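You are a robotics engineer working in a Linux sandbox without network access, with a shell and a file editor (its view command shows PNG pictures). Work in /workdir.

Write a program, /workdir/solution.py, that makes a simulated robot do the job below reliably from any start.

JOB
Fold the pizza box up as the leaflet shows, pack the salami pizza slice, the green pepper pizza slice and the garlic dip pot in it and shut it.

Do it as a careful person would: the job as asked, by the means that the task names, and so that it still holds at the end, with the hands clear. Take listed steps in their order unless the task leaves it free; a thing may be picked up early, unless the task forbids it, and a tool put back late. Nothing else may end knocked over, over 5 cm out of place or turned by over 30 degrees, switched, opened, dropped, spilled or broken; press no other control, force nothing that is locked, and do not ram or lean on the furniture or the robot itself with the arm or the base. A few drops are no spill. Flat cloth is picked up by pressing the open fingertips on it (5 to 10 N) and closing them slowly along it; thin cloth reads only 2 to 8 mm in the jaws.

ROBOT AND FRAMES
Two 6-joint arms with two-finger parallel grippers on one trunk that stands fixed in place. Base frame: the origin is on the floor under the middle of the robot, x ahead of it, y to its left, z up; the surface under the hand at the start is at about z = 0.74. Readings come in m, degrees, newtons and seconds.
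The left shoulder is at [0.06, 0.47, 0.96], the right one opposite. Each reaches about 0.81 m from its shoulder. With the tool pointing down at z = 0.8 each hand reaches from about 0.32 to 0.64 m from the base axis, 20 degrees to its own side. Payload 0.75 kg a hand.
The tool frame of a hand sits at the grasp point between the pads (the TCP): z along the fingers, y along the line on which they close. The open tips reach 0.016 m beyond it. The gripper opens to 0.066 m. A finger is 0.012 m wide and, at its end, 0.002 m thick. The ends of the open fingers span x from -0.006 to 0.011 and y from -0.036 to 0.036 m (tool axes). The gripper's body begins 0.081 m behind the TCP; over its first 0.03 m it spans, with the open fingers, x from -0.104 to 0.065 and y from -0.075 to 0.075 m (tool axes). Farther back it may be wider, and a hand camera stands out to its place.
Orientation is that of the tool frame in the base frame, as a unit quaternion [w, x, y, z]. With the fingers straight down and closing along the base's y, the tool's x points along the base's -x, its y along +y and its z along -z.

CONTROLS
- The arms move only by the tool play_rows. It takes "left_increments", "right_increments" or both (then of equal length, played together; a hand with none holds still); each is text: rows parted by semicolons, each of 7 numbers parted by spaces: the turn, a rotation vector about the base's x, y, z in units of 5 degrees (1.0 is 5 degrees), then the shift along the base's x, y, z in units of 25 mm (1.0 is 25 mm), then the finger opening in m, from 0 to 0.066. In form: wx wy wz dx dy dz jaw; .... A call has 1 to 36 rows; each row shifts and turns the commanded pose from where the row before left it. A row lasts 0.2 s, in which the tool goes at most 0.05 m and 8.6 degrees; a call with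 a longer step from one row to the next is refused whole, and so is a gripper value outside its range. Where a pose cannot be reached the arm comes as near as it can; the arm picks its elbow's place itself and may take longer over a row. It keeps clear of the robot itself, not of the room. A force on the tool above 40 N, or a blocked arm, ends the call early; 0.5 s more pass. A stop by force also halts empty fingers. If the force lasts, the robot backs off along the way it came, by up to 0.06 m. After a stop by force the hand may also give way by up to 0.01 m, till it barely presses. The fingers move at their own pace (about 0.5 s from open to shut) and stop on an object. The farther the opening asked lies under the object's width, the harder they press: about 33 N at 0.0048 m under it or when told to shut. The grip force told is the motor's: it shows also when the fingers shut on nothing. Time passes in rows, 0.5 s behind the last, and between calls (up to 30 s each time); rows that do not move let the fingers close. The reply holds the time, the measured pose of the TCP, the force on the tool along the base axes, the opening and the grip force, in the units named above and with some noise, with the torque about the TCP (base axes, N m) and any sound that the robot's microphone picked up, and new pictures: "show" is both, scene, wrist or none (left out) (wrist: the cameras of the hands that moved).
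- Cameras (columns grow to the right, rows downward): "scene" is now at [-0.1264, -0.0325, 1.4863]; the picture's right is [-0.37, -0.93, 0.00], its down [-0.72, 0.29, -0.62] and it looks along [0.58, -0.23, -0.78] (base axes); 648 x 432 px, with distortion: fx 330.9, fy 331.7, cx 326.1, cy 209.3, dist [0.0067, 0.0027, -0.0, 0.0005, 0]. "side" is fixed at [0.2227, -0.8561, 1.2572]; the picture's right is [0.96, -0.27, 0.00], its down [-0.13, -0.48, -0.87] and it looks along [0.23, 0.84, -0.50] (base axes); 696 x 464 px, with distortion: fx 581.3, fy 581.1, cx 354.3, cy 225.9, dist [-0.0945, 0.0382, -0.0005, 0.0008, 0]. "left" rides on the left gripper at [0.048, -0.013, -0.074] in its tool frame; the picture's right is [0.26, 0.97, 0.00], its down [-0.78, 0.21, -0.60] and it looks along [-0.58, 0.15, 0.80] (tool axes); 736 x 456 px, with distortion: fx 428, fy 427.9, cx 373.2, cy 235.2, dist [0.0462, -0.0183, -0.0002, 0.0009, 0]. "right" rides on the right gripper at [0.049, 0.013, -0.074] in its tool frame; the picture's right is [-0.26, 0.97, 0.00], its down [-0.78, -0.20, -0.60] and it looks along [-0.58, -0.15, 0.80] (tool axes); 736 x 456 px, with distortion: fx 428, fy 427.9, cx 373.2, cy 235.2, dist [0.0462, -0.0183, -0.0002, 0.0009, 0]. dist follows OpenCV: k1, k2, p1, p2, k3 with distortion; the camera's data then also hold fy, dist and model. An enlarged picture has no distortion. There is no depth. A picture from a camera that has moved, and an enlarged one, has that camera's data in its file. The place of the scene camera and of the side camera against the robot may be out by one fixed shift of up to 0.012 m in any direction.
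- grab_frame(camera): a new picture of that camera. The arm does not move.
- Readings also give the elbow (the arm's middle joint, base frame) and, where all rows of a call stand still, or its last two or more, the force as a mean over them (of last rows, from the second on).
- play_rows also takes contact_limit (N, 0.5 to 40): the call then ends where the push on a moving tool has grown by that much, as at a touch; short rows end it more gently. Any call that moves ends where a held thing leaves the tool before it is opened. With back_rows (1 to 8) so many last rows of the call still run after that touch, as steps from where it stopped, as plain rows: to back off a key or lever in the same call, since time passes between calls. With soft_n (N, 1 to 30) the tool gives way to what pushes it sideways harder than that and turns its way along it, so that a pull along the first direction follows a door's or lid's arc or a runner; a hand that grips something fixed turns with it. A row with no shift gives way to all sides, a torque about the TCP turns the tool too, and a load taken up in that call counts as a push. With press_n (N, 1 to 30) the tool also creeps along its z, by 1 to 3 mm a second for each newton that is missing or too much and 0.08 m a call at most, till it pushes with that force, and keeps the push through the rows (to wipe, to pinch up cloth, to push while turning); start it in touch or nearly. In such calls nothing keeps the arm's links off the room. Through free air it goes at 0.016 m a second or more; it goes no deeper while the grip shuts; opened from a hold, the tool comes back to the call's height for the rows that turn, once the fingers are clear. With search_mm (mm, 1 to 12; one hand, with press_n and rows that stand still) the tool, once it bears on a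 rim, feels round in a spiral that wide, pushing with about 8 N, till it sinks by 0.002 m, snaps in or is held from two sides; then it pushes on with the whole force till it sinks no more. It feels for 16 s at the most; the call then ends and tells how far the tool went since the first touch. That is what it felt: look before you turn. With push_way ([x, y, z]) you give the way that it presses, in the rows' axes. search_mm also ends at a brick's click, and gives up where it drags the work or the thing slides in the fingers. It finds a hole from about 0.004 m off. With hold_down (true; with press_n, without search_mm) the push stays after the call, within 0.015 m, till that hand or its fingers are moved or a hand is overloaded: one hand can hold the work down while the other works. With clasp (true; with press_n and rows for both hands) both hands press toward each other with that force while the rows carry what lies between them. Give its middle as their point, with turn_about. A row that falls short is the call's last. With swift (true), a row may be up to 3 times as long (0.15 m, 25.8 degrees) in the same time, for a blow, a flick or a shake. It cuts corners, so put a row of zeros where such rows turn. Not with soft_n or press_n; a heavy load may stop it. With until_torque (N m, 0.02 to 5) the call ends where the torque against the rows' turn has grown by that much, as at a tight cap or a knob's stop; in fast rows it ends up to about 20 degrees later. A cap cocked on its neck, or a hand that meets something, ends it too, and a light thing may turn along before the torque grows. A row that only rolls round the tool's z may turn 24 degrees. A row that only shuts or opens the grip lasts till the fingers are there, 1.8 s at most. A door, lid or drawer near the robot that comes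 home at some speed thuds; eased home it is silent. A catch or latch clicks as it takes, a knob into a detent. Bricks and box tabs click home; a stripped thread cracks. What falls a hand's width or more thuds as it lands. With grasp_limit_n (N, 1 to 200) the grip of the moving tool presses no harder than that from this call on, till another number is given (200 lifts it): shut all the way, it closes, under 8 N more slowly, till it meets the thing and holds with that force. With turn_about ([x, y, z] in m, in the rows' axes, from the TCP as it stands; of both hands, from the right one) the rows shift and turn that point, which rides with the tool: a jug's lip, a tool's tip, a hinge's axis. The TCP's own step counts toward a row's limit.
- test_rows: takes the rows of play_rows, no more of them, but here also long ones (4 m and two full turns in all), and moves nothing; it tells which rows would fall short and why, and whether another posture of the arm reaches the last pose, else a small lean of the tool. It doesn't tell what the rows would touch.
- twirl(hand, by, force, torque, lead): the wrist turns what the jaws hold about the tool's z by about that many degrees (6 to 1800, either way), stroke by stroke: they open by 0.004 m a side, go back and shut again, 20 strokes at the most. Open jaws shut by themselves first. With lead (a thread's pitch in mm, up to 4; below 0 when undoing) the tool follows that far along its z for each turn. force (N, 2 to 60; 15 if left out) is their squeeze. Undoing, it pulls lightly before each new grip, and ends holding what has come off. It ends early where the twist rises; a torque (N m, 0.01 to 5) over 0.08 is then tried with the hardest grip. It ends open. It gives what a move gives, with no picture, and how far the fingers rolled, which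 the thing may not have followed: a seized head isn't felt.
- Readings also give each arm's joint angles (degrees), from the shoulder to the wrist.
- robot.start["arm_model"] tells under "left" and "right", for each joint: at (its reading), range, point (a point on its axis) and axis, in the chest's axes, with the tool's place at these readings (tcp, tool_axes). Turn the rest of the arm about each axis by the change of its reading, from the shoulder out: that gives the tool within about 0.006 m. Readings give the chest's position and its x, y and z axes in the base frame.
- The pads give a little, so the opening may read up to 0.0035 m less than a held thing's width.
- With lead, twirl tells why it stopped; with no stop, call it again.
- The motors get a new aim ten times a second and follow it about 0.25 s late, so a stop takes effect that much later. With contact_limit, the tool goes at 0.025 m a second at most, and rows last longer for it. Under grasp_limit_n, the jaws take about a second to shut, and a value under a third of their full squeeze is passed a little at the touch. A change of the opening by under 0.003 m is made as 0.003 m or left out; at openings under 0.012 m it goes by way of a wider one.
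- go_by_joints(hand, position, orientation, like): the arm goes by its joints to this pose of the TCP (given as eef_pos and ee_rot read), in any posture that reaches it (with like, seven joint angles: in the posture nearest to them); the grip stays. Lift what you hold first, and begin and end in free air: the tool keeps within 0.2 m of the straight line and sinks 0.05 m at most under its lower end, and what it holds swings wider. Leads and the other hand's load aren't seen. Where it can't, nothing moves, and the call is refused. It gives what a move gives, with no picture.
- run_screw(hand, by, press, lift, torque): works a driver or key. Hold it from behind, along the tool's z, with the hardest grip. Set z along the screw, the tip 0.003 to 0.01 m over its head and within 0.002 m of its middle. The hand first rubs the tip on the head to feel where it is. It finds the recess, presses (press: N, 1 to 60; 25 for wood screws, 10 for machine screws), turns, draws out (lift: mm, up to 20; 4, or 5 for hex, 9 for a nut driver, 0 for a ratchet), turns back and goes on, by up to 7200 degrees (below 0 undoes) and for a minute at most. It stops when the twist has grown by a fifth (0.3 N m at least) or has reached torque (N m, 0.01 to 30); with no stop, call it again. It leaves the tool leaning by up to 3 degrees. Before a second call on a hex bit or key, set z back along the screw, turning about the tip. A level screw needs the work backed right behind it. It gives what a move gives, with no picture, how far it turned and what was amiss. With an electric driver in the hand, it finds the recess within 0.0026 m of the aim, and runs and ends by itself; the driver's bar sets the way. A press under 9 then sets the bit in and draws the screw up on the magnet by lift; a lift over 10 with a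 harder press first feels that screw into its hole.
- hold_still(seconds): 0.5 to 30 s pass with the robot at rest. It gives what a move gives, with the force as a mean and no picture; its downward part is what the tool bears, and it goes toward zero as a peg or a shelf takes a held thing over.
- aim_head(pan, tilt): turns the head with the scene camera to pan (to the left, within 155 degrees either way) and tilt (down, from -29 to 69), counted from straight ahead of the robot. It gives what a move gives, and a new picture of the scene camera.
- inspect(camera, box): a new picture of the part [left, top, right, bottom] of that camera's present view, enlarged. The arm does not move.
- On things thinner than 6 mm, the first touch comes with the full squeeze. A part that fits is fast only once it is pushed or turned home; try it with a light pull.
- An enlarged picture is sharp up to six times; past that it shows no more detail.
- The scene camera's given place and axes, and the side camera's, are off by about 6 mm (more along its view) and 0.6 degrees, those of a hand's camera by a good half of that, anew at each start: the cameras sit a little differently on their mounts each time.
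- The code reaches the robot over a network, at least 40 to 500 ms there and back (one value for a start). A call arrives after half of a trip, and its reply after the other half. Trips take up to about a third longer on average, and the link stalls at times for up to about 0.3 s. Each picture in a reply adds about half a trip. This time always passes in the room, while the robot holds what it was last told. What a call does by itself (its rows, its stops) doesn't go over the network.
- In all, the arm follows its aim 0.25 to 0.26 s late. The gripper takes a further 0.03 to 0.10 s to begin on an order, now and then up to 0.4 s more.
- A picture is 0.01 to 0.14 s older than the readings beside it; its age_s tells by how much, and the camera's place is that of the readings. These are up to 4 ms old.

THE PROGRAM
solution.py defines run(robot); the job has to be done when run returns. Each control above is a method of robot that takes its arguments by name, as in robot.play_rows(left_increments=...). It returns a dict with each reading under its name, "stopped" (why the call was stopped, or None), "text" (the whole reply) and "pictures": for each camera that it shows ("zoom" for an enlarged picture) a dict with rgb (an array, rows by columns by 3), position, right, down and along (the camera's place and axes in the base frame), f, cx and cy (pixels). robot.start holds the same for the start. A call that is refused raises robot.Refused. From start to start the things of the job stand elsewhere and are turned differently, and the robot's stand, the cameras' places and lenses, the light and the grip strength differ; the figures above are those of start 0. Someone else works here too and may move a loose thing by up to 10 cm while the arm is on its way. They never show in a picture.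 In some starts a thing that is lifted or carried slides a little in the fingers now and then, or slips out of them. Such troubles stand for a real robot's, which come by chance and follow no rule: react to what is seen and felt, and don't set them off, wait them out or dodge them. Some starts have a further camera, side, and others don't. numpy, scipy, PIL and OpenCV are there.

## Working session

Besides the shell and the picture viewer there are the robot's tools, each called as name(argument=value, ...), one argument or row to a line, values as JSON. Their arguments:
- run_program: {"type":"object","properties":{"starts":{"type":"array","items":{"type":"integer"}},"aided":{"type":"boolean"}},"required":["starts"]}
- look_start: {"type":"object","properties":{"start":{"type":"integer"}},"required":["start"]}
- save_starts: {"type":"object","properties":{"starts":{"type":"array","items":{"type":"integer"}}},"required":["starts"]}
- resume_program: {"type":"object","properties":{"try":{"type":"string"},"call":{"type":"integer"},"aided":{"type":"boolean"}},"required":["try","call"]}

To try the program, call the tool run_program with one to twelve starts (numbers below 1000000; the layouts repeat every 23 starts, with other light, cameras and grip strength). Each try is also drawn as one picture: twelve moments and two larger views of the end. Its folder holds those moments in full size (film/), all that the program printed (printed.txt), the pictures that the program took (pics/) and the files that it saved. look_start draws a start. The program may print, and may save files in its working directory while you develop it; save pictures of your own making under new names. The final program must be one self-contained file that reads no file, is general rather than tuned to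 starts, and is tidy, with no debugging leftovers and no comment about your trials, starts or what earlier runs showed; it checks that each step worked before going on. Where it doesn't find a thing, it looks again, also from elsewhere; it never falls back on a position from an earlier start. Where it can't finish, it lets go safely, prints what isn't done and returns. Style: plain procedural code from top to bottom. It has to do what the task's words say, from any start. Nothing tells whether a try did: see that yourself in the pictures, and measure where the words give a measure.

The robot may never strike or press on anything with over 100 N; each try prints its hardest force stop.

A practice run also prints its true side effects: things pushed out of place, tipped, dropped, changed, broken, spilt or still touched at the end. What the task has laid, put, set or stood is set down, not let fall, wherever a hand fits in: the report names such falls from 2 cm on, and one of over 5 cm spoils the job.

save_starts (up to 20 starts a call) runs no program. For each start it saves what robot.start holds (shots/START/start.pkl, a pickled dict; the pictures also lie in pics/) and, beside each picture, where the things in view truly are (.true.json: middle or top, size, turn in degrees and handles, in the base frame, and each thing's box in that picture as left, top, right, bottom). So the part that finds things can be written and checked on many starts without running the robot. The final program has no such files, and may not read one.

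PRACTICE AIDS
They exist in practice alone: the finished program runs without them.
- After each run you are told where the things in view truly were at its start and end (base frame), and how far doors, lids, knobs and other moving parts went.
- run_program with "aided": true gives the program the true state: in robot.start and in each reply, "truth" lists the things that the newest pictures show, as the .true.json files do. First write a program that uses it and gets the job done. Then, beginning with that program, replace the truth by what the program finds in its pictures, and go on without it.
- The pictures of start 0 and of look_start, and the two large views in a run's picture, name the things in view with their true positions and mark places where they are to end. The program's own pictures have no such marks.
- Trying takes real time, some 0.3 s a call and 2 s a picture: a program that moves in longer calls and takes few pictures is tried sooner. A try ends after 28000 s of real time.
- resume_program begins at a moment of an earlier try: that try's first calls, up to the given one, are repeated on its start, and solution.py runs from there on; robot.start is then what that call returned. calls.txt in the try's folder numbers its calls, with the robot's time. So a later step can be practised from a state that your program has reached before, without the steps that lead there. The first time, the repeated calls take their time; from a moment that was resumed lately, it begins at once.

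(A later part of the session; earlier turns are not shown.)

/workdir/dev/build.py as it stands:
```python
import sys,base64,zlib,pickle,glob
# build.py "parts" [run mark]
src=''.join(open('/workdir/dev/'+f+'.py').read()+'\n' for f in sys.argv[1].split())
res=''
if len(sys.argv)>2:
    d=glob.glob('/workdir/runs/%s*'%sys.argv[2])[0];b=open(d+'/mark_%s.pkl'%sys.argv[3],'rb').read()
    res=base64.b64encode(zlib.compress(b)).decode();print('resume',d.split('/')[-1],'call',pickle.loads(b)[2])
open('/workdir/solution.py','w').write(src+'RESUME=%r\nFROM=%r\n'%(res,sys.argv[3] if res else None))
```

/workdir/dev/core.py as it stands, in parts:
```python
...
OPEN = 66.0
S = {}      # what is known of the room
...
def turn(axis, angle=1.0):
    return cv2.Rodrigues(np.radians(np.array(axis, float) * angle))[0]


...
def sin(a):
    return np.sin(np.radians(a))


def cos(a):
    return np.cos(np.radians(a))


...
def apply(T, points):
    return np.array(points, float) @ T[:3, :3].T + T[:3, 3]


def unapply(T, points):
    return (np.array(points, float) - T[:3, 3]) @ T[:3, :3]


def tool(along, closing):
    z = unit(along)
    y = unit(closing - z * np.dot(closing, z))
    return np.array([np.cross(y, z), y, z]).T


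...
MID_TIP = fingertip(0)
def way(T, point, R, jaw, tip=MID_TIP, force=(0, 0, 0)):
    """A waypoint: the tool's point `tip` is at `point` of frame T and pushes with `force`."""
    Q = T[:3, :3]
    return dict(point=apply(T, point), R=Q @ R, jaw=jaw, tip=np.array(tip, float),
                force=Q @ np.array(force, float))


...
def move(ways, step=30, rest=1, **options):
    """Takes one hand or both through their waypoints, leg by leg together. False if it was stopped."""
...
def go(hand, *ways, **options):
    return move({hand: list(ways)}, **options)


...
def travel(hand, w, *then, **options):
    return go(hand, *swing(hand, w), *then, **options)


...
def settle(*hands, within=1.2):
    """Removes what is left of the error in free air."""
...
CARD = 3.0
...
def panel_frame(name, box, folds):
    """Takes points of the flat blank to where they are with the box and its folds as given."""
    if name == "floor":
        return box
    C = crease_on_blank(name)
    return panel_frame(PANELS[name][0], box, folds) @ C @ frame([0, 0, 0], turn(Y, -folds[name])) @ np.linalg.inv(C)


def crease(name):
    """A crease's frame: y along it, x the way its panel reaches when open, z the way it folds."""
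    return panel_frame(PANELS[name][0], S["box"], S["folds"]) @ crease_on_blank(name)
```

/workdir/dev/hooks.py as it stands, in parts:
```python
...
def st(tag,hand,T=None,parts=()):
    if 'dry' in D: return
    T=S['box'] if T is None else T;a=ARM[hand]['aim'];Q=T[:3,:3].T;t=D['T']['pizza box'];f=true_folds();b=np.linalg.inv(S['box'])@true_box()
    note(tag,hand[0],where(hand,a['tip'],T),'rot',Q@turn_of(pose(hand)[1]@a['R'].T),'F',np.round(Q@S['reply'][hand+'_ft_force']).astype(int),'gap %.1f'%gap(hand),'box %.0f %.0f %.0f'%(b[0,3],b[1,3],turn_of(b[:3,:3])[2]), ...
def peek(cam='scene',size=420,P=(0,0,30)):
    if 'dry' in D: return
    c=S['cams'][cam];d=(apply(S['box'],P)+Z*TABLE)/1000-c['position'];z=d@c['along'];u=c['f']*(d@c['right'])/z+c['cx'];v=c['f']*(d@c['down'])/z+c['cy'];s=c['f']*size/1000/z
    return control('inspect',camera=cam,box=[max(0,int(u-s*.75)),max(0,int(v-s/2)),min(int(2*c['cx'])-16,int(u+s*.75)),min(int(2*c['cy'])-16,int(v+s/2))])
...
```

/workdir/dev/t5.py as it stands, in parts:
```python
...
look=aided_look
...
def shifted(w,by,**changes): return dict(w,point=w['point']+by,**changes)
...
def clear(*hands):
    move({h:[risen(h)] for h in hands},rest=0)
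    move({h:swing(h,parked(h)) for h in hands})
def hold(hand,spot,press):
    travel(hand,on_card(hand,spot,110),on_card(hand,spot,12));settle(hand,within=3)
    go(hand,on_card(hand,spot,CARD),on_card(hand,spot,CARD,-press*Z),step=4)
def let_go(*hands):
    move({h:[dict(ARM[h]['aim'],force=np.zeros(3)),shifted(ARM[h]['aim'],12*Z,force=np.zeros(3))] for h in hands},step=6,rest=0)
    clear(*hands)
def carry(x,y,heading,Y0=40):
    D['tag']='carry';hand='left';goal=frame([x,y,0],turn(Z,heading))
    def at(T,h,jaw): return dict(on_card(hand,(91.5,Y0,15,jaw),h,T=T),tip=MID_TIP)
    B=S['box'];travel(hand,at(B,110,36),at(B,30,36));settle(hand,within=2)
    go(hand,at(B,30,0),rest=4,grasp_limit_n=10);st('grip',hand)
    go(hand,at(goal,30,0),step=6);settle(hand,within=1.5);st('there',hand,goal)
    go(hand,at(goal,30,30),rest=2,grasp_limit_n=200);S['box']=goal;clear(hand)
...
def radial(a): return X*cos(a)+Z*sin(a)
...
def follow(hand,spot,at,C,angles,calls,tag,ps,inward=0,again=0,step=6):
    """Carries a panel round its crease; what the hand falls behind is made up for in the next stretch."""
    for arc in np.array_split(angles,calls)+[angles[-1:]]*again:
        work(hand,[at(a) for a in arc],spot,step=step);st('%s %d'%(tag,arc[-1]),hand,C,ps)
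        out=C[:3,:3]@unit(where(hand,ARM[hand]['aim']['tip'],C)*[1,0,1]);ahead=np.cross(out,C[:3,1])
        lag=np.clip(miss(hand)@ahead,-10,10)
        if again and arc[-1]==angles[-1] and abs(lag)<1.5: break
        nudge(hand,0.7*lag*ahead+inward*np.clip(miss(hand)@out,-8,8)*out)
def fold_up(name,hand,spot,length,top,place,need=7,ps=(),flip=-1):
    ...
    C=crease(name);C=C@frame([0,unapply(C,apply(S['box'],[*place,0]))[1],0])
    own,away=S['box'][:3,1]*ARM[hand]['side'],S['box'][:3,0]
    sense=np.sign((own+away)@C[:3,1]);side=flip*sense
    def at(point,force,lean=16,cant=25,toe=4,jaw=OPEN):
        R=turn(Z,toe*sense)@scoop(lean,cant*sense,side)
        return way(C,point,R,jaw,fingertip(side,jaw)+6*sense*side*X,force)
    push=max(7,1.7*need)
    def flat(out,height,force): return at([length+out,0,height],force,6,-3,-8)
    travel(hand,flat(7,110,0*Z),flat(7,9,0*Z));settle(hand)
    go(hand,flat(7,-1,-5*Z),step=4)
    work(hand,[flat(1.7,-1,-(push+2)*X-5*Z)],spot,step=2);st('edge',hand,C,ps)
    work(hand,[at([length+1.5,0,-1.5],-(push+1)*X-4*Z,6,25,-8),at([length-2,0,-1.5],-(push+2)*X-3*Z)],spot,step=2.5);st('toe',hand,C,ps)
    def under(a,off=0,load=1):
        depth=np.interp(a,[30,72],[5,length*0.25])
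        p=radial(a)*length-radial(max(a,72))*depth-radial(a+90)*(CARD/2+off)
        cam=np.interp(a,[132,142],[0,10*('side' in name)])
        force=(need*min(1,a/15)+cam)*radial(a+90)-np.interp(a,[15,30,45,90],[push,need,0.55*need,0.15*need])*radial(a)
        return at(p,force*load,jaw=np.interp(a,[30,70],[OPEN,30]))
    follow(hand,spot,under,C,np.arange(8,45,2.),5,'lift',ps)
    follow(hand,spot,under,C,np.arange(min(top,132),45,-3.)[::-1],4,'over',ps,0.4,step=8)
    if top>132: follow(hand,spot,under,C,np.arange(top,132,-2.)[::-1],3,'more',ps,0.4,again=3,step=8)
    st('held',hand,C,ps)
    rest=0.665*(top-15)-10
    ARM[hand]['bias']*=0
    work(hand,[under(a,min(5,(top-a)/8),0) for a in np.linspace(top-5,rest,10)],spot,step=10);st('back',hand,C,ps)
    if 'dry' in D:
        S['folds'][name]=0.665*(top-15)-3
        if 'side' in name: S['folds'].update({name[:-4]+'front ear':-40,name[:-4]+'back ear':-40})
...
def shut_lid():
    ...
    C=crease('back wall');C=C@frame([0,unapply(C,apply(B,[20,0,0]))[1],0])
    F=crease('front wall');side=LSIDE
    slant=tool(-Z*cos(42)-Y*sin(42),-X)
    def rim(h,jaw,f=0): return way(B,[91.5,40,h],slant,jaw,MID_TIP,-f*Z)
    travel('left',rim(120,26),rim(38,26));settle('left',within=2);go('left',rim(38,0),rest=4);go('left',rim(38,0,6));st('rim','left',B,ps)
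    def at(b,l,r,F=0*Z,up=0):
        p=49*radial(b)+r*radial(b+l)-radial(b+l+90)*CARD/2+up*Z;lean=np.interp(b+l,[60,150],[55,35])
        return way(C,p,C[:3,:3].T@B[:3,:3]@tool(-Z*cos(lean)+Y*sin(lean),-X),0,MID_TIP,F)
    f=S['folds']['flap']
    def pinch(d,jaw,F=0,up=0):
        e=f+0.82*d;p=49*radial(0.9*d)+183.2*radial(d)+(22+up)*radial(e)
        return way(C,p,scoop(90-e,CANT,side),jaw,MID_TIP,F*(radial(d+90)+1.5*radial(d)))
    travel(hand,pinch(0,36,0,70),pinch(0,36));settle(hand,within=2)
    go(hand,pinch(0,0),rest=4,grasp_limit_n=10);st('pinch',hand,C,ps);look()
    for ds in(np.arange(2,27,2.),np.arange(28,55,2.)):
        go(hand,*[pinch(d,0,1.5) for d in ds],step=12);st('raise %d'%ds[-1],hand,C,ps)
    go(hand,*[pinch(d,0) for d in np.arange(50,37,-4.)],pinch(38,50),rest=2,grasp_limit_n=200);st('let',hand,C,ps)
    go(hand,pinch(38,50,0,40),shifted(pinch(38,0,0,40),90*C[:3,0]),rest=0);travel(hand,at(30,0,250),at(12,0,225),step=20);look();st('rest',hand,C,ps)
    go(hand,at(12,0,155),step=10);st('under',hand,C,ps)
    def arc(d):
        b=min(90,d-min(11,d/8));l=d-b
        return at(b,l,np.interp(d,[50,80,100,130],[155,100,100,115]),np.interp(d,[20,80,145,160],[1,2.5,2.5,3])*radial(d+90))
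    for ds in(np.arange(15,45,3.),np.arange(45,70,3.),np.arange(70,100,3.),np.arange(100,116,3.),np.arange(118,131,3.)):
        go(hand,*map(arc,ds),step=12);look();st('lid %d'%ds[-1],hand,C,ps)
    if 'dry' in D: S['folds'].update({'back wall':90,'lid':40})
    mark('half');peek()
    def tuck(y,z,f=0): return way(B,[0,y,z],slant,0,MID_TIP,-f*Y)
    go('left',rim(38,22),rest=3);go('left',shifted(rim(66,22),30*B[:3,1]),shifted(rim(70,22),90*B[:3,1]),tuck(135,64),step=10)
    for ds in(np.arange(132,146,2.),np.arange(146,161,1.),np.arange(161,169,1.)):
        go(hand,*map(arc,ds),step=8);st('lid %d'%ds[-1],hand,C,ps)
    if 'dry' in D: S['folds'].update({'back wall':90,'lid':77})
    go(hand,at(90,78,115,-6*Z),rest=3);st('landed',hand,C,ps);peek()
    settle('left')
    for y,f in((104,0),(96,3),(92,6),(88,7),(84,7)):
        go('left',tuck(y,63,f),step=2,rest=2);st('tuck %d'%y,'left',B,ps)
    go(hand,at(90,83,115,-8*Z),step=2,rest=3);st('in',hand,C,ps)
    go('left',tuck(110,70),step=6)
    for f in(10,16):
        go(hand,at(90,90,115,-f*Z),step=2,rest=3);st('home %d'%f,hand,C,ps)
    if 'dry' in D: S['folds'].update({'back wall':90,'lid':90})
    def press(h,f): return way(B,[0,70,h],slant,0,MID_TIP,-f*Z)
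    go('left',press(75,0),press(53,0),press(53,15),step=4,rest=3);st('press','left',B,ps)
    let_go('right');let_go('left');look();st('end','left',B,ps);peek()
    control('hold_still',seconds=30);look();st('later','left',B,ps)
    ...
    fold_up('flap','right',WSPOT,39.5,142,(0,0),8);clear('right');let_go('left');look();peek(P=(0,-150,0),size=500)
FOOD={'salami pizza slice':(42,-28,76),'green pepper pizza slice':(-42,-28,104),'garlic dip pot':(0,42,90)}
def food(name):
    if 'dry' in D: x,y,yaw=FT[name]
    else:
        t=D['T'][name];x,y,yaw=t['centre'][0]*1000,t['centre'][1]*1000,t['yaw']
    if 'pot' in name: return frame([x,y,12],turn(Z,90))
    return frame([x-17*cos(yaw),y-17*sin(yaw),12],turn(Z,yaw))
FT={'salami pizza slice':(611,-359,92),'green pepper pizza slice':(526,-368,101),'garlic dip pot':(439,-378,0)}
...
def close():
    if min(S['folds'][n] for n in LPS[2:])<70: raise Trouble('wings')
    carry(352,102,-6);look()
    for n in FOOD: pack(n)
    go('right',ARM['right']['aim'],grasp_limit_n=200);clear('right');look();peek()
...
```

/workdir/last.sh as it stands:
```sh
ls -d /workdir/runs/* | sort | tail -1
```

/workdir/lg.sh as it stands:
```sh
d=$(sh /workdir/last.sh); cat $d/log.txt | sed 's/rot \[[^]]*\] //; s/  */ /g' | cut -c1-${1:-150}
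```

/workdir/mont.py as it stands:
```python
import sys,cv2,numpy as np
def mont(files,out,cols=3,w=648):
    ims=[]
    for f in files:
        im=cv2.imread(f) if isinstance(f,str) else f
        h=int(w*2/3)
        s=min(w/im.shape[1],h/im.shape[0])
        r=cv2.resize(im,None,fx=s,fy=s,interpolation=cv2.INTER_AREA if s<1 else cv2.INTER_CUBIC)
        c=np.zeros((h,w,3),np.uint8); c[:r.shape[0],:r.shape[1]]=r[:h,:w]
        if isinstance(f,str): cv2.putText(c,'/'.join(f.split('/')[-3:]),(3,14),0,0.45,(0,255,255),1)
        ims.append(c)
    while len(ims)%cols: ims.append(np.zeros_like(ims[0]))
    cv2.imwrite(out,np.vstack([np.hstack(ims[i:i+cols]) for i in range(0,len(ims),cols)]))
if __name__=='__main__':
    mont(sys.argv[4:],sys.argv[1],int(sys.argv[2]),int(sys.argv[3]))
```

View /workdir/m.png

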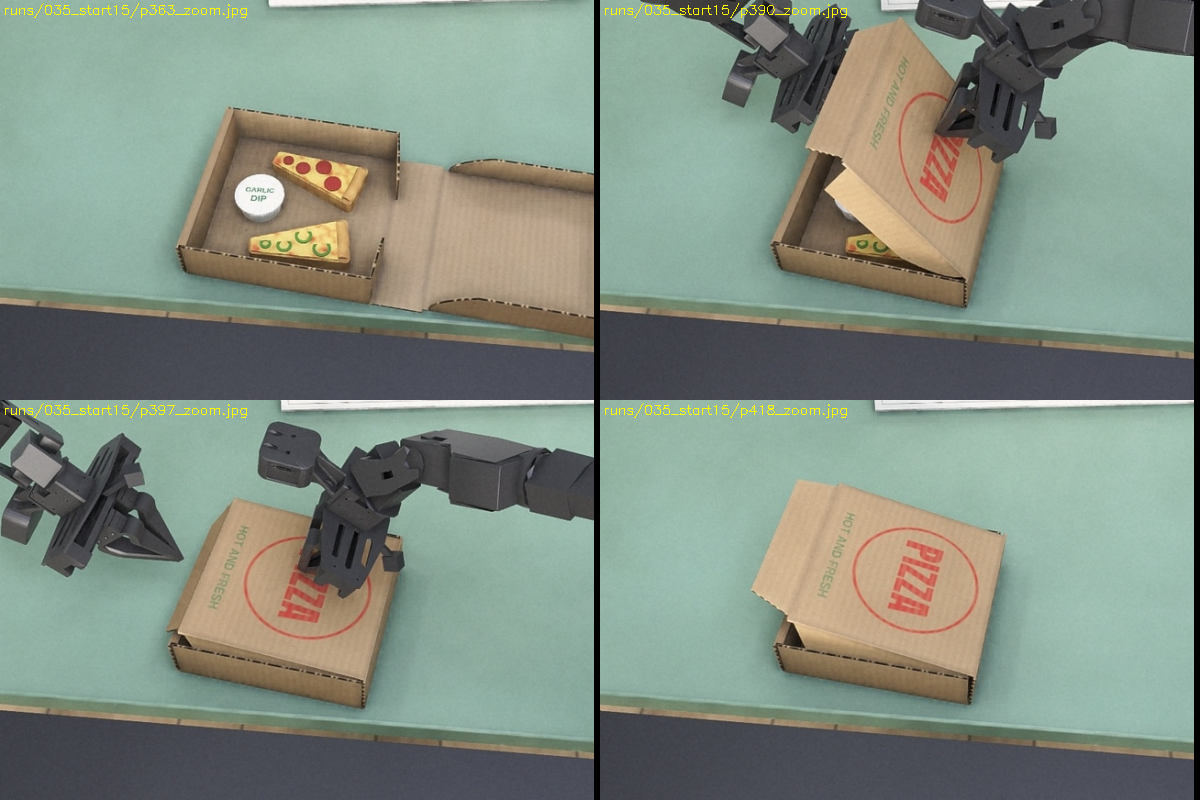

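```bash
cd /workdir/dev; cp t5.py t6.py; python3 - <<'E'
s=open('t6.py').read()
# fold_up can take up a panel that already stands
a=s.index("    travel(hand,flat(7,110,0*Z),flat(7,9,0*Z))");b=s.index("    def under(a,off=0,load=1):")
lift=s[a:b];s=s[:a]+s[b:]
s=s.replace("        return at(p,force*load,jaw=np.interp(a,[30,70],[OPEN,30]))\n","        return at(p,force*load,np.interp(a,[90,150],[16,34 if name=='flap' else 16]),jaw=np.interp(a,[30,70],[OPEN,30]))\n    now=S['folds'][name]\n    if now<40:\n"+''.join('    '+l+'\n' for l in lift.splitlines()))
s=s.replace("    follow(hand,spot,under,C,np.arange(8,45,2.),5,'lift',ps)\n    follow(hand,spot,under,C,np.arange(min(top,132),45,-3.)[::-1],4,","        follow(hand,spot,under,C,np.arange(8,45,2.),5,'lift',ps);now=45\n    else:\n        travel(hand,shifted(under(now,12,0),90*Z),under(now,12,0));settle(hand,within=2)\n    follow(hand,spot,under,C,np.arange(min(top,132),now,-3.)[::-1],4,")
a=s.index("    f=S['folds']['flap']\n");b=s.index("    def arc(d):")
s=s[:a]+"""    W=crease('back wall');wing=S['folds']['far wing']
    def pinch(b,l,jaw,F=0,up=0):
        d=b+l;lean=15-0.45*d
        p=unapply(W,apply(panel_frame('far wing',B,dict(S['folds'],**{'back wall':b,'lid':l})),[87+24,-265,CARD/2]))
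        return way(W,p+up*Z,W[:3,:3].T@B[:3,:3]@turn(Y,90-wing)@tool(-Z*cos(lean)+Y*sin(lean),-X),jaw,MID_TIP,F*radial(d+90))
    travel(hand,pinch(0,0,30,0,80),pinch(0,0,30));settle(hand,within=2)
    go(hand,pinch(0,0,0),rest=4,grasp_limit_n=8);st('pinch',hand,C,ps);look()
    for ds in(np.arange(2,31,3.),np.arange(32,63,3.)):
        go(hand,*[pinch(0.68*d,0.32*d,0,2) for d in ds],step=12);st('raise %d'%ds[-1],hand,C,ps)
    go(hand,*[pinch(0.68*d,0.32*d,0) for d in np.arange(58,25,-4.)],rest=2);st('down',hand,C,ps)
    go(hand,pinch(18,8,26),rest=2,grasp_limit_n=200);st('let',hand,C,ps)
    go(hand,pinch(18,8,26,0,70),shifted(pinch(18,8,0,0,70),130*C[:3,0]),rest=0);travel(hand,at(30,0,250),at(9,0,225),step=20);look();st('rest',hand,C,ps)
    go(hand,at(9,0,160),step=10);st('under',hand,C,ps)
"""+s[b:]
s=s.replace("np.interp(d,[50,80,100,130],[155,100,100,115])","np.interp(d,[50,80,100,130],[160,100,100,100])")
a=s.index("    for ds in(np.arange(132,146,2.)");b=s.index("    if 'dry' in D: S['folds'].update({'back wall':90,'lid':90})")
s=s[:a]+"""    for ds in(np.arange(132,146,2.),np.arange(146,161,1.),np.arange(161,167,1.)):
        go(hand,*map(arc,ds),step=8);st('lid %d'%ds[-1],hand,C,ps)
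    if 'dry' in D: S['folds'].update({'back wall':90,'lid':77})
    peek()
    for l in(79,82,86,90):
        go(hand,at(90,l,100,-4*Z),step=2,rest=3);st('in %d'%l,hand,C,ps)
    peek()
    go(hand,at(90,90,100,-12*Z),rest=3);st('home',hand,C,ps)
"""+s[b:]
s=s.replace("    let_go('right');let_go('left');look();st('end'","    let_go('right');st('half off','left',B,ps);let_go('left');look();st('end'")
s=s.replace("    carry(352,102,-6);look()\n","    hold('left',WSPOT,22);fold_up('flap','right',WSPOT,39.5,172,(0,0),8);clear('right');let_go('left');look()\n    carry(352,102,-6);look()\n")
open('t6.py','w').write(s)
E
python3 build.py "core hooks t6 main";  python3 dry.py -v -e "S['folds'].update({n:90 for n in PANELS if n not in LPS[:2]});S['folds']['flap']=79;S['box']=frame([388,158,0],turn(Z,11));FOOD={};close();lid()" | cut -c1-140 | head -70; python3 build.py "core hooks t6 main" 033 close; python3 -c "
import pickle;print(pickle.load(open('/workdir/shots/15/start.pkl','rb'))['arm_model']['right']['range'])"
```

```text
 hold 26 hh 999  | l  [ 48  52  74  46  27 -67]
 hold 27 hh 999  | l  [ 48  53  74  47  26 -68]
flap fold_up 95 hh 50  | r  [29 56 57 20 89  6]
flap work 59 hh 32  | r  [30 57 54 22 90  8] | l  [ 48  53  74  47  26 -68]
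flap work 59 hh 32  | r  [30 57 55 25 89  5] | l  [ 48  53  74  47  26 -68]
flap work 59 hh 34  | r  [29 58 55 28 88  2] | l  [ 48  53  74  47  26 -68]
flap work 59 hh 36  | r  [29 58 56 31 88 -1] | l  [ 48  53  74  47  26 -68]
flap work 59 hh 38  | r  [28 59 56 35 87 -4] | l  [ 48  53  74  47  26 -68]
flap work 59 hh 42  | r  [28 60 56 36 86 -5] | l  [ 48  53  74  47  26 -68]
flap work 59 hh 42  | r  [28 61 56 36 86 -5] | l  [ 48  53  74  47  26 -68]
flap work 59 hh 37  | r  [30 57 55 22 90  7] | l  [ 48  53  74  47  26 -68]
flap fold_up 105 hh 39  | r  [29 55 56 22 91  7]
flap fold_up 105 hh 49  | r  [29 50 53 22 98 10]
flap clear 23 hh 64  | r  [29 50 53 22 98 10]
flap clear 24 hh 83  | r  [  9 -17 130   0  67   0]
flap let_go 29 hh 313  | l  [ 48  51  74  45  27 -67]
flap clear 23 hh 289  | l  [ 48  41  73  34  35 -53]
flap clear 24 hh 309  | l  [  9 -17 130   0  67   0]
carry carry 34 hh 504  | l  [ 27  35  96  18  42 -65]
carry carry 35 hh 518  | l  [ 27  35  96  18  42 -65]
carry carry 36 hh 435  | l  [ 36  40  85  17  49 -71]
carry carry 37 hh 435  | l  [ 36  40  85  17  49 -71]
carry clear 23 hh 418  | l  [ 36  32  82  15  59 -67]
carry clear 24 hh 435  | l  [  9 -17 130   0  67   0]
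carry close 303 hh 701  | r  [  9 -17 130   0  67   0]
carry clear 23 hh 701  | r  [  9 -17 130   0  67   0]
carry clear 24 hh 701  | r  [  9 -17 130   0  67   0]
lid shut_lid 182 hh 507  | l  [26 40 96 61 46 65]
lid shut_lid 182 hh 524  | l  [26 40 96 61 46 65]
lid shut_lid 182 hh 524  | l  [26 40 96 61 46 65]
lid shut_lid 191 hh 228  | r  [ 35  32 103  19  37 -63]
lid shut_lid 192 hh 228  | r  [ 35  32 103  19  37 -63]
lid shut_lid 194 hh 183  | r  [ 42  32  84   1  63 -42]
lid shut_lid 194 hh 116  | r  [ 51  53  35  -7 103 -34]
lid shut_lid 195 hh 124  | r  [ 42  31  87   3  60 -44]
lid shut_lid 196 hh 188  | r  [ 42  31  87   3  60 -44]
lid shut_lid 197 hh 196  | r  [ 28  11 105   3  63 -57]
lid shut_lid 197 hh 339  | r  [   7   27  140   93   53 -164]
lid shut_lid 198 hh 342  | r  [  20   31  135  105   50 -163]
lid shut_lid 203 hh 302  | r  [  28   12  131   91   43 -133]
lid shut_lid 203 hh 215  | r  [  40   16  116   84   34 -113]
lid shut_lid 203 hh 140  | r  [ 49  26  98  60  29 -83]
lid shut_lid 203 hh 109  | r  [ 52  31  87  44  31 -65]
lid shut_lid 203 hh 90  | r  [ 54  37  79  35  34 -54]
lid shut_lid 207 hh 90  | l pan 10 far wing [26 40 96 61 46 65]
lid shut_lid 207 hh 95  | l pan 11 far wing [ 16  22 124  65  47  48]
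lid shut_lid 209 hh 150  | r  [ 55  42  71  28  37 -47]
lid shut_lid 209 hh 125  | r  [ 56  47  66  26  38 -44]
lid shut_lid 209 hh 118  | r pan 14 lid [ 56  48  65  26  37 -45]
lid shut_lid 213 hh 114  | r  [ 56  49  65  26  37 -45]
lid shut_lid 213 hh 111  | r  [ 56  50  65  26  37 -45]
lid shut_lid 213 hh 108  | r  [ 56  51  65  27  36 -45]
lid shut_lid 213 hh 106  | r  [ 56  51  64  27  35 -46]
lid shut_lid 215 hh 106  | r  [ 56  51  64  27  35 -46]
lid shut_lid 218 hh 41  | l  [ 26  26 121  71  42  51]
lid let_go 29 hh 54  | r fin 0 lid [ 56  50  64  26  37 -45]
lid clear 23 hh 66  | r  [ 56  46  63  23  42 -41]
lid clear 24 hh 94  | r  [  9 -17 130   0  67   0]
lid let_go 29 hh 543  | l fin 0 lid [ 26  24 121  69  42  54]
lid clear 23 hh 535  | l  [ 26  17 120  62  46  64]
lid clear 24 hh 541  | l  [  9 -17 130   0  67   0]
resume 033_start15 call 298
[[-175.0, 175.0], [-104.0, 70.0], [0.0, 0.0], [2.0, 178.0], [-175.0, 175.0], [-105.0, 126.0], [-175.0, 175.0]]
```

```bash
cd /workdir/dev; sed -i 's/x-17\*cos(yaw),y-17\*sin(yaw)/x-11*cos(yaw),y-11*sin(yaw)/; s/(42,-28,76)/(42,-23,76)/; s/(-42,-28,104)/(-42,-23,104)/' t6.py; python3 build.py "core hooks t6 main" 033 close
```

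```text
resume 033_start15 call 298
```

resume_program(
  try="033_start15",
  call=298,
  aided=true,
)

```text
start 15: the program ran to its end; ended at 1081 s after 135 calls; force stops 0; side effects: none; picture: runs/036_start15/film.png
truly, at the start (base frame, m): pizza box middle [0.431, 0.124, 0.741], turned 178.0 degrees; salami pizza slice middle [0.611, -0.359, 0.762], turned 92.0 degrees; pizza box inside top [0.431, 0.122, 0.743], turned 178.0 degrees; green pepper pizza slice middle [0.526, -0.368, 0.762], turned 101.0 degrees; garlic dip pot middle [0.439, -0.378, 0.763], turned -83.0 degrees; pizza board middle [0.526, -0.368, 0.746], turned -83.0 degrees; pizza box right back ear middle [0.311, 0.007, 0.741], turned to 0.0 degrees (shut 90.0, open 0.0); pizza box right side middle [0.315, 0.127, 0.741], turned to 0.0 degrees (shut 90.0, open 0.0); pizza box back wall middle [0.427, 0.003, 0.741], turned to -0.0 degrees (shut 90.0, open 0.0); pizza box lid flap middle [0.421, -0.225, 0.741], turned to 0.0 degrees (shut 90.0, open 0.0); pizza box right lid wing middle [0.318, -0.114, 0.741], turned to 0.0 degrees (shut 90.0, open 0.0); pizza box lid middle [0.424, -0.113, 0.741], turned to 0.0 degrees (shut 90.0, open 0.0); pizza box right front ear middle [0.319, 0.25, 0.741], turned to -0.0 degrees (shut 90.0, open 0.0); pizza box left back ear middle [0.543, 0.0, 0.741], turned to 0.0 degrees (shut 90.0, open 0.0); pizza box left side middle [0.547, 0.12, 0.741], turned to 0.0 degrees (shut 90.0, open 0.0); pizza box front wall middle [0.435, 0.245, 0.741], turned to -0.0 degrees (shut 90.0, open 0.0)
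truly, at the end (base frame, m): pizza box middle [0.353, 0.103, 0.741], turned 174.0 degrees; salami pizza slice middle [0.395, 0.084, 0.753], turned 71.0 degrees; pizza box inside top [0.353, 0.101, 0.743], turned 174.0 degrees; green pepper pizza slice middle [0.305, 0.09, 0.753], turned 99.0 degrees; garlic dip pot middle [0.358, 0.141, 0.754], turned -89.0 degrees; pizza box wall top middle [0.362, 0.196, 0.79], turned to 91.4 degrees (shut 90.0, open 0.0); pizza box front wall middle [0.363, 0.199, 0.766], turned to 89.4 degrees (shut 90.0, open 0.0); pizza board middle [0.525, -0.368, 0.746], turned -83.0 degrees; pizza box inner wall middle [0.362, 0.192, 0.766], turned to 87.8 degrees (shut 90.0, open 0.0); pizza box right side middle [0.262, 0.112, 0.766], turned to 91.0 degrees (shut 90.0, open 0.0); pizza box lid flap middle [0.347, 0.05, 0.945], turned to 97.6 degrees (shut 90.0, open 0.0); pizza box right lid wing middle [0.258, 0.033, 0.864], turned to 89.1 degrees (shut 90.0, open 0.0); pizza box left side middle [0.444, 0.093, 0.766], turned to 89.4 degrees (shut 90.0, open 0.0); pizza box lid middle [0.343, 0.004, 0.867], turned to 56.5 degrees (shut 90.0, open 0.0); pizza box left lid wing middle [0.429, 0.015, 0.864], turned to 96.4 degrees (shut 90.0, open 0.0)
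truly, parts that move: pizza box right back ear turns from 90 (shut) to 0 (open) degrees: 0 at the start, 0 to 90.3 on the way, 89.4 at the end; pizza box right side turns from 90 (shut) to 0 (open) degrees: 0 at the start, 0 to 91.5 on the way, 91 at the end; pizza box back wall turns from 90 (shut) to 0 (open) degrees: -0 at the start, -0.2 to 90.6 on the way, 85.4 at the end; pizza box lid flap turns from 90 (shut) to 0 (open) degrees: 0 at the start, 0 to 172 on the way, 97.6 at the end; pizza box right lid wing turns from 90 (shut) to 0 (open) degrees: 0 at the start, 0 to 89.1 on the way, 89.1 at the end; pizza box lid turns from 90 (shut) to 0 (open) degrees: 0 at the start, 0 to 91.8 on the way, 56.5 at the end; pizza box right front ear turns from 90 (shut) to 0 (open) degrees: -0 at the start, -0 to -0 on the way, -0 at the end; pizza box left back ear turns from 90 (shut) to 0 (open) degrees: 0 at the start, 0 to 90.1 on the way, 89.3 at the end
```

```bash
cd /workdir; sh lg.sh 130 | grep -vE "^[0-9]+ (down r \[-?[0-9]\.|open|off|over r|set|up)" | head -150;  python3 mont.py m.png 3 420 $(sh last.sh)/*zoom*
```

```text
298 MARK close
305 over 93 r [-21.5 -6.3 32.2] F [ 5 -5 3] gap 30.1 box 0 -3 1 127.3
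306 over 108 r [-21.2 -8.4 27.5] F [ 1 -3 3] gap 30.1 box 0 -3 1 131.9
307 over 120 r [-15. -8.4 25. ] F [ 2 -4 4] gap 30.1 box 0 -3 1 126.1
308 over 132 r [-16. -6.8 23.3] F [ 3 -5 6] gap 29.8 box 0 -3 1 130.0
309 more 146 r [-18.3 -5.2 16.3] F [-1 3 6] gap 29.8 box 0 -3 1 143.7
310 more 160 r [-20.4 -4. 9.9] F [ 4 -13 8] gap 29.5 box 0 -3 1 160.2
311 more 172 r [-21.2 -2.6 5.2] F [ 5 -15 10] gap 29.5 box 0 -3 1 172.0
311 held r [-21.2 -2.6 5.2] F [ 5 -15 10] gap 29.5 box 0 -3 1 172.0
312 back r [ 4. 3.1 28.1] F [ 1 -1 -3] gap 30.1 box 0 -3 1 97.8
323 grip l [90.9 41.2 28. ] F [ 6 -6 0] gap 2.2 box -1 0 0 
325 there l [91. 40.2 28.8] F [12 -6 -5] gap 2.2 box -46 -45 -18 
337 down r [ 0.6 -2.2 12.2] F [ 0 -15 0] gap 66.0 box 0 0 -0 
337 [ 305.5 -428.4 22. ] 92.0 0 0.0
338 grip r [ 0.2 -1.3 12.2] F [ 0 -12 0] gap 38.7 box 0 0 -0 
338 [ 308.4 -428.1 22. ] 93.0 0 2.1
339 [ 305.6 -429.4 29. ] 93.0 1 1.7
341 [ 43.8 -14.5 29. ] 71.0 1 1.5
342 [ 43.8 -14.5 14. ] 71.0 0 1.6
343 [ 43.7 -13.5 13. ] 71.0 0 0.0
345 [ 43.7 -13.5 13. ] 71.0 0 0.1
353 down r [ 0.5 -1.7 12. ] F [ 0 -8 -3] gap 65.7 box 0 0 -0 
353 [ 222. -447.2 22. ] 101.0 0 0.2
354 grip r [-0.6 0.8 12.2] F [1 2 0] gap 34.4 box 0 0 -0 
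354 [ 223. -447.1 23. ] 102.0 0 4.2
355 [ 220.1 -448.5 30. ] 102.0 1 4.8
359 [-44.6 -15.7 27. ] 99.0 1 4.2
360 [-46.4 -17.9 13. ] 99.0 0 4.7
361 [-46.4 -17.9 13. ] 99.0 0 0.1
363 [-46.4 -17.9 13. ] 99.0 0 0.0
367 down r [ 0.8 0.3 20.6] F [-1 6 7] gap 65.4 box 0 0 -0 
367 [ 135.5 -466.4 23. ] -83.0 0 0.0
368 grip r [ 0.7 -1.2 20.6] F [-1 7 4] gap 46.8 box 0 0 -0 
368 [ 137.5 -466.2 23. ] -82.0 0 4.3
369 [ 136.5 -466.3 37. ] -83.0 0 4.3
373 [ 0.1 37.2 27. ] -89.0 1 4.5
374 [ 1. 38.3 17. ] -89.0 0 4.3
375 [ 1. 38.3 14. ] -89.0 0 0.0
377 [ 1. 38.3 14. ] -89.0 0 0.0
382 MARK lid
387 rim l [90.8 38.5 38.2] F [-10 2 8] gap 1.9 box 0 0 -0 0.0 -0.0 98.4 89.1? 97.7
390 pinch r [168.7 63.7 22.4] F [1 1 3] gap 2.5 box -0 1 -0 -0.0 -0.0 99.0 89.1 97.7
392 raise 29 r [138.2 64.1 94.8] F [ 9 -6 -1] gap 3.1 box 0 0 -0 17.4 11.6 95.4 89.1 97.7
393 raise 62 r [ 71.5 64.7 149.2] F [17 -7 1] gap 3.7 box 0 0 -0 42.0 17.7 91.9 89.1 97.7
394 down r [142.4 63.6 88.1] F [-9 7 -3] gap 2.8 box 0 0 -0 16.2 8.8 96.4 89.1 97.7
395 let r [141.9 63.4 88.4] F [-8 7 -4] gap 26.0 box 0 0 -0 9.8 4.5 96.4 89.1 97.7
398 rest r [269.3 3.5 41.9] F [ 1 -4 5] gap 0.0 box 0 0 -0 9.8 4.5 96.4 89.1 97.7
399 under r [206.3 4.1 31.7] F [ 4 -4 4] gap 0.0 box 0 0 -0 11.3 4.9 96.4 89.1 97.7
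401 lid 42 r [155.8 3.5 141.8] F [ 0 3 -4] gap 0.0 box 0 0 -0 29.4 17.8 96.4 89.1 97.7
403 lid 69 r [ 66.3 0.7 157.6] F [ 8 -4 1] gap 0.0 box 0 0 -0 53.5 19.2 96.4 89.1 97.7
405 lid 97 r [ -9.7 -1. 147.6] F [10 -6 2] gap 0.0 box 0 0 -0 81.3 18.7 96.4 89.1 97.7
407 lid 115 r [-42.5 -1.1 137.7] F [12 -6 0] gap 0.0 box 0 0 -0 90.5 25.1 96.4 89.1 97.7
409 lid 130 r [-64.9 -1.2 123.1] F [13 -4 2] gap 0.0 box 0 0 -0 90.5 40.6 96.4 89.1 97.7
409 MARK half
413 lid 144 r [-80.8 -1.4 105.5] F [11 -5 3] gap 0.0 box -0 1 -0 90.5 54.3 96.4 89.1 97.7
414 lid 160 r [-92.8 -1.6 77.9] F [11 -5 4] gap 0.0 box -0 1 -0 90.5 74.3 96.4 89.1 97.7
415 lid 166 r [-95.5 -1.5 66.9] F [11 -5 3] gap 0.0 box -0 1 -0 90.5 81.8 96.4 89.1 97.7
417 in 79 r [-97.4 -1. 61.4] F [ 5 -3 3] gap 0.0 box -0 1 -0 90.5 85.5 96.4 89.1 97.6
418 in 82 r [-96.7 -1. 54. ] F [ 9 -4 4] gap 0.0 box -0 1 -0 90.4 90.6 96.4 89.1 97.6
419 in 86 r [-98.9 -0.5 51.9] F [13 -5 7] gap 0.0 box -0 1 -0 90.5 91.7 96.4 89.1 97.7
420 in 90 r [-101.1 0.4 51.5] F [13 -5 11] gap 0.0 box 1 1 -0 90.5 91.7 96.4 89.1 97.7
422 home r [-102.1 0.9 51.2] F [ 2 1 18] gap 0.0 box 1 2 -0 90.6 91.6 96.4 89.1 97.9
423 press l [-0.7 72.6 47.7] F [ 2 1 11] gap 0.0 box 1 2 -0 90.6 91.7 96.4 89.1 98.7
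426 half off l [-0.8 72.3 47.7] F [ 0 1 12] gap 0.0 box 1 2 -0 90.5 91.8 96.4 89.1 99.8
430 end l [-85.8 322.6 198.1] F [ 8 -2 1] gap 66.0 box 0 0 -0 85.4? 56.5 96.4 89.1 97.6
433 later l [-88. 323.8 197.4] F [2 0 0] gap 66.0 box 0 0 -0 85.4? 56.5 96.4 89.1 97.6
433 MARK end
433 END {'front wall': 89.4, 'wall top': 91.4, 'inner wall': 87.8, 'back wall': 85.4, 'lid': 56.5, 'flap': 97.6, 'far side': 89.4,
```

```bash
cd /workdir/dev; python3 - <<'E'
s=open('t6.py').read()
s=s.replace("    hold('left',WSPOT,22);fold_up('flap','right',WSPOT,39.5,172,(0,0),8);clear('right');let_go('left');look()\n","")
s=s.replace("pinch(0.68*d,0.32*d","pinch(0.62*d,0.38*d").replace("pinch(18,8,","pinch(14,9,").replace("np.arange(58,25,-4.)","np.arange(59,22,-4.)").replace("at(9,0,225)","at(7.5,0,225)").replace("at(9,0,160)","at(7.5,0,165)")
s=s.replace("np.interp(d,[50,80,100,130],[160,100,100,100])","np.interp(d,[50,80,100,125],[165,100,90,85])")
a=s.index("    def tuck(y,z,f=0)");b=s.index("    if 'dry' in D: S['folds'].update({'back wall':90,'lid':90})")
s=s[:a]+"""    def tuck(y,z,f=0): return way(B,[0,y,z],tool(-Z*cos(32)-Y*sin(32),-X),0,(7,0,16),-f*Y)
    def lidat(l,F): return at(90,l,85,B[:3,:3]@F@C[:3,:3])
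    go('left',rim(38,22),rest=3);go('left',shifted(rim(66,22),30*B[:3,1]),shifted(rim(70,22),90*B[:3,1]),tuck(125,82),step=10);settle('left')
    for ds in(np.arange(132,146,2.),np.arange(146,159,1.)):
        go(hand,*map(arc,ds),step=8);st('lid %d'%ds[-1],hand,C,ps)
    if 'dry' in D: S['folds'].update({'back wall':90,'lid':70})
    go(hand,lidat(70,-3*Z),rest=2);st('ready',hand,C,ps)
    def both(y,z,f,l,down,**o):
        move({'left':[tuck(y,z,f)],hand:[lidat(l,0.8*f*Y-down*Z)]},step=2.5,rest=2);st('tuck %d %d'%(y,z),'left',B,ps);st('   ',hand,C)
    both(98,82,0,70,3);both(90,82,4,70,4);both(80,82,7,70,5);peek()
    both(81,72,7,74,5);both(82,60,7,79,6);both(83,59,7,82,10);peek()
    both(105,66,0,83,8)
    for f in(10,16):
        go(hand,lidat(90,-f*Z),step=2,rest=3);st('home %d'%f,hand,C,ps)
"""+s[b:]
s=s.replace("    let_go('right');st('half off','left',B,ps);let_go('left')","    let_go('right');st('half off','left',B,ps);go('left',press(53,0),press(62,0),step=1.5);st('off','left',B,ps);let_go('left')")
open('t6.py','w').write(s)
E
python3 build.py "core hooks t6 main";  python3 dry.py -e "S['folds'].update({n:90 for n in PANELS if n not in LPS[:2]});S['folds']['flap']=79;S['box']=frame([388,158,0],turn(Z,11));FOOD={};close();lid()" | cut -c1-140 | head -70; python3 build.py "core hooks t6 main" 033 close
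```

```text
lid shut_lid 208 hh 99  | l pan 10 far wing [26 40 96 61 46 65]
lid shut_lid 208 hh 105  | l pan 11 far wing [ 21  17 122  49  43  68]
lid let_go 29 hh 65  | r fin 0 lid [ 56  48  70  29  35 -48]
lid let_go 29 hh 541  | l fin 5 lid [ 26  23 121  67  43  56]
resume 033_start15 call 298
```

resume_program(
  try="033_start15",
  call=298,
  aided=true,
)

```text
start 15: the program ran to its end; ended at 1037 s after 116 calls; force stops 0; side effects: none; picture: runs/037_start15/film.png
truly, at the start (base frame, m): pizza box middle [0.431, 0.124, 0.741], turned 178.0 degrees; salami pizza slice middle [0.611, -0.359, 0.762], turned 92.0 degrees; pizza box inside top [0.431, 0.122, 0.743], turned 178.0 degrees; green pepper pizza slice middle [0.526, -0.368, 0.762], turned 101.0 degrees; garlic dip pot middle [0.439, -0.378, 0.763], turned -83.0 degrees; pizza board middle [0.526, -0.368, 0.746], turned -83.0 degrees; pizza box right back ear middle [0.311, 0.007, 0.741], turned to 0.0 degrees (shut 90.0, open 0.0); pizza box right side middle [0.315, 0.127, 0.741], turned to 0.0 degrees (shut 90.0, open 0.0); pizza box back wall middle [0.427, 0.003, 0.741], turned to -0.0 degrees (shut 90.0, open 0.0); pizza box lid flap middle [0.421, -0.225, 0.741], turned to 0.0 degrees (shut 90.0, open 0.0); pizza box right lid wing middle [0.318, -0.114, 0.741], turned to 0.0 degrees (shut 90.0, open 0.0); pizza box lid middle [0.424, -0.113, 0.741], turned to 0.0 degrees (shut 90.0, open 0.0); pizza box right front ear middle [0.319, 0.25, 0.741], turned to -0.0 degrees (shut 90.0, open 0.0); pizza box left back ear middle [0.543, 0.0, 0.741], turned to 0.0 degrees (shut 90.0, open 0.0); pizza box left side middle [0.547, 0.12, 0.741], turned to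 0.0 degrees (shut 90.0, open 0.0); pizza box front wall middle [0.435, 0.245, 0.741], turned to -0.0 degrees (shut 90.0, open 0.0)
truly, at the end (base frame, m): pizza box middle [0.349, 0.092, 0.741], turned 175.0 degrees; salami pizza slice middle [0.391, 0.076, 0.753], turned 71.0 degrees; pizza box inside top [0.349, 0.091, 0.743], turned 175.0 degrees; green pepper pizza slice middle [0.302, 0.079, 0.753], turned 99.0 degrees; garlic dip pot middle [0.353, 0.134, 0.754], turned -88.0 degrees; pizza box wall top middle [0.357, 0.186, 0.79], turned to 91.4 degrees (shut 90.0, open 0.0); pizza board middle [0.525, -0.368, 0.746], turned -83.0 degrees; pizza box front wall middle [0.358, 0.189, 0.766], turned to 89.4 degrees (shut 90.0, open 0.0); pizza box inner wall middle [0.357, 0.182, 0.766], turned to 87.8 degrees (shut 90.0, open 0.0); pizza box lid flap middle [0.357, 0.177, 0.772], turned to 87.5 degrees (shut 90.0, open 0.0); pizza box right side middle [0.258, 0.101, 0.766], turned to 91.0 degrees (shut 90.0, open 0.0); pizza box right lid wing middle [0.261, 0.097, 0.772], turned to 89.0 degrees (shut 90.0, open 0.0); pizza box lid middle [0.348, 0.085, 0.791], turned to 92.1 degrees (shut 90.0, open 0.0); pizza box left lid wing middle [0.433, 0.081, 0.772], turned to 97.1 degrees (shut 90.0, open 0.0); pizza box left side middle [0.44, 0.084, 0.766], turned to 89.4 degrees (shut 90.0, open 0.0)
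truly, parts that move: pizza box right back ear turns from 90 (shut) to 0 (open) degrees: 0 at the start, 0 to 98.6 on the way, 98.6 at the end; pizza box right side turns from 90 (shut) to 0 (open) degrees: 0 at the start, 0 to 91.5 on the way, 91 at the end; pizza box back wall turns from 90 (shut) to 0 (open) degrees: -0 at the start, -0 to 90.9 on the way, 87.4 at the end; pizza box lid flap turns from 90 (shut) to 0 (open) degrees: 0 at the start, 0 to 95.1 on the way, 87.5 at the end; pizza box right lid wing turns from 90 (shut) to 0 (open) degrees: 0 at the start, 0 to 89.1 on the way, 89 at the end; pizza box lid turns from 90 (shut) to 0 (open) degrees: 0 at the start, 0 to 92.1 on the way, 92.1 at the end; pizza box right front ear turns from 90 (shut) to 0 (open) degrees: -0 at the start, -0 to -0 on the way, -0 at the end; pizza box left back ear turns from 90 (shut) to 0 (open) degrees: 0 at the start, 0 to 98.2 on the way, 89.4 at the end
```

```bash
cd /workdir; sh lg.sh 130 | sed -n '/MARK lid/,$p' | head -150;  python3 mont.py m.png 3 420 $(sh last.sh)/*zoom*
```

```text
358 MARK lid
362 rim l [91.1 38.9 37.3] F [-5 2 9] gap 1.9 box 0 0 -0 0.0 -0.0 98.4 89.1? 78.6
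365 pinch r [169.2 63.8 22.2] F [1 1 5] gap 2.5 box -0 1 -0 -0.0 0.0 97.3 89.1 78.6
367 raise 29 r [139.1 65.4 93.4] F [10 -6 0] gap 3.1 box 1 -1 -0 16.7 11.9 95.6 89.1 78.6
368 raise 62 r [ 73.9 66.2 147. ] F [18 -9 2] gap 3.7 box 1 0 -0 38.9 20.7 92.2 89.1 78.6
369 down r [146.6 65.2 80.4] F [-9 7 -4] gap 2.8 box 1 0 -0 12.8 9.9 97.1 89.1 78.6
370 let r [146.6 64.4 80.3] F [-6 6 -3] gap 26.0 box 1 0 -0 9.4 6.3 97.1 89.1 78.6
373 rest r [271.9 2.7 33.6] F [ 0 -4 6] gap 0.0 box 0 0 -0 9.4 6.3 97.1 89.1 78.6
374 under r [212. 2.9 25.9] F [ 3 -4 4] gap 0.0 box 0 0 -0 9.4 6.3 97.1 89.1 78.6
376 lid 42 r [161.5 3.4 141.9] F [ 2 0 -7] gap 0.0 box 0 0 -0 26.5 20.1 97.1 89.1 78.6
378 lid 69 r [ 68.7 1.1 159.3] F [ 7 -6 1] gap 0.0 box 0 0 -0 50.1 23.2 97.1 89.1 78.6
380 lid 97 r [ -7.5 0.3 139.1] F [ 9 -3 2] gap 0.0 box 0 0 -0 78.9 21.9 97.1 89.1 78.6
382 lid 115 r [-36.3 -0.3 126.3] F [11 -5 3] gap 0.0 box 0 0 -0 90.5 24.7 97.1 89.1 78.6
384 lid 130 r [-54.2 -0.5 114. ] F [10 -4 3] gap 0.0 box 0 0 -0 90.5 39.3 97.1 89.1 78.6
384 MARK half
389 lid 144 r [-68.1 -0.7 97.4] F [11 -5 2] gap 0.0 box 0 0 -0 90.5 54.4 97.1 89.1 78.6
390 lid 158 r [-77.9 -0.5 77.4] F [ 9 -3 4] gap 0.0 box 0 0 -0 90.5 71.6 97.1 89.1 78.6
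391 ready r [-78.3 -0.7 72.7] F [ 9 -5 5] gap 0.0 box 0 0 -0 90.5 75.6 97.1 89.1 78.6
392 tuck 98 82 l [ 0.8 97.6 81.4] F [-6 4 2] gap 0.0 box 0 0 -0 90.5 76.0 97.1 89.1 78.6
392 r [-78.7 -0.7 72.3] F [ 8 -5 4] gap 0.0 box 0 0 -0 
393 tuck 90 82 l [ 0. 85.4 83.6] F [-8 5 2] gap 0.0 box 0 -2 -0 86.3 81.1 97.1 89.1 80.0
393 r [-79.6 -2.8 72.1] F [ 5 -3 4] gap 0.0 box 0 -2 -0 
394 tuck 80 82 l [ 5.2 80.5 85. ] F [-6 13 6] gap 0.0 box -0 -6 1 86.2 81.2 97.1 89.1 79.8
394 r [-80.4 -3. 73.2] F [13 -5 5] gap 0.0 box -0 -6 1 
396 tuck 81 72 l [ 4.5 81.7 74.7] F [ 2 10 8] gap 0.0 box -0 -9 1 86.3 81.1 97.1 89.0 80.5
396 r [-83.1 -2.1 74.1] F [15 -5 9] gap 0.0 box -0 -9 1 
397 tuck 82 60 l [ 4.6 83.7 60.9] F [2 8 5] gap 0.0 box -0 -9 1 90.6 76.3 97.1 89.0 94.3
397 r [-88. -1.6 75.1] F [15 -4 16] gap 0.0 box -0 -9 1 
398 tuck 83 59 l [ 4. 84. 60.3] F [2 7 5] gap 0.0 box -0 -9 1 90.8 76.1 97.1 89.0 94.9
398 r [-88.4 -1.4 75. ] F [15 -4 23] gap 0.0 box -0 -9 1 
400 tuck 105 66 l [ 1. 102.5 67.6] F [ 8 -4 -5] gap 0.0 box -3 -12 1 90.1 92.0 97.1 89.0 88.2
400 r [-85.2 -6.2 52.1] F [-2 1 8] gap 0.0 box -3 -12 1 
401 home 10 r [-86.6 -5.3 51.6] F [10 -6 18] gap 0.0 box -2 -11 1 90.6 91.5 97.1 89.0 88.8
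402 home 16 r [-86.8 -5.2 51.5] F [ 5 -3 23] gap 0.0 box -2 -11 1 90.6 91.5 97.1 89.0 88.8
403 press l [-0.8 69.1 47.6] F [ 0 -1 10] gap 0.0 box -2 -11 1 90.5 91.5 97.1 89.0 88.8
406 half off l [-1.1 69. 47.6] F [-1 -1 11] gap 0.0 box -2 -11 1 90.4 91.7 97.1 89.0 88.6
407 off l [ 1.6 67.4 63.5] F [ 3 -2 -6] gap 0.0 box -2 -11 1 87.4 92.1 97.1 89.0 87.5
411 end l [-84.4 320.1 195.7] F [ 8 -1 1] gap 66.0 box 0 0 0 87.4? 92.1 97.1 89.0 87.5
414 later l [-87. 320.8 195.3] F [2 0 0] gap 66.0 box 0 0 0 87.4? 92.1 97.1 89.0 87.5
414 MARK end
414 END {'front wall': 89.4, 'wall top': 91.4, 'inner wall': 87.8, 'back wall': 87.4, 'lid': 92.1, 'flap': 87.5, 'far side': 89.4,
```

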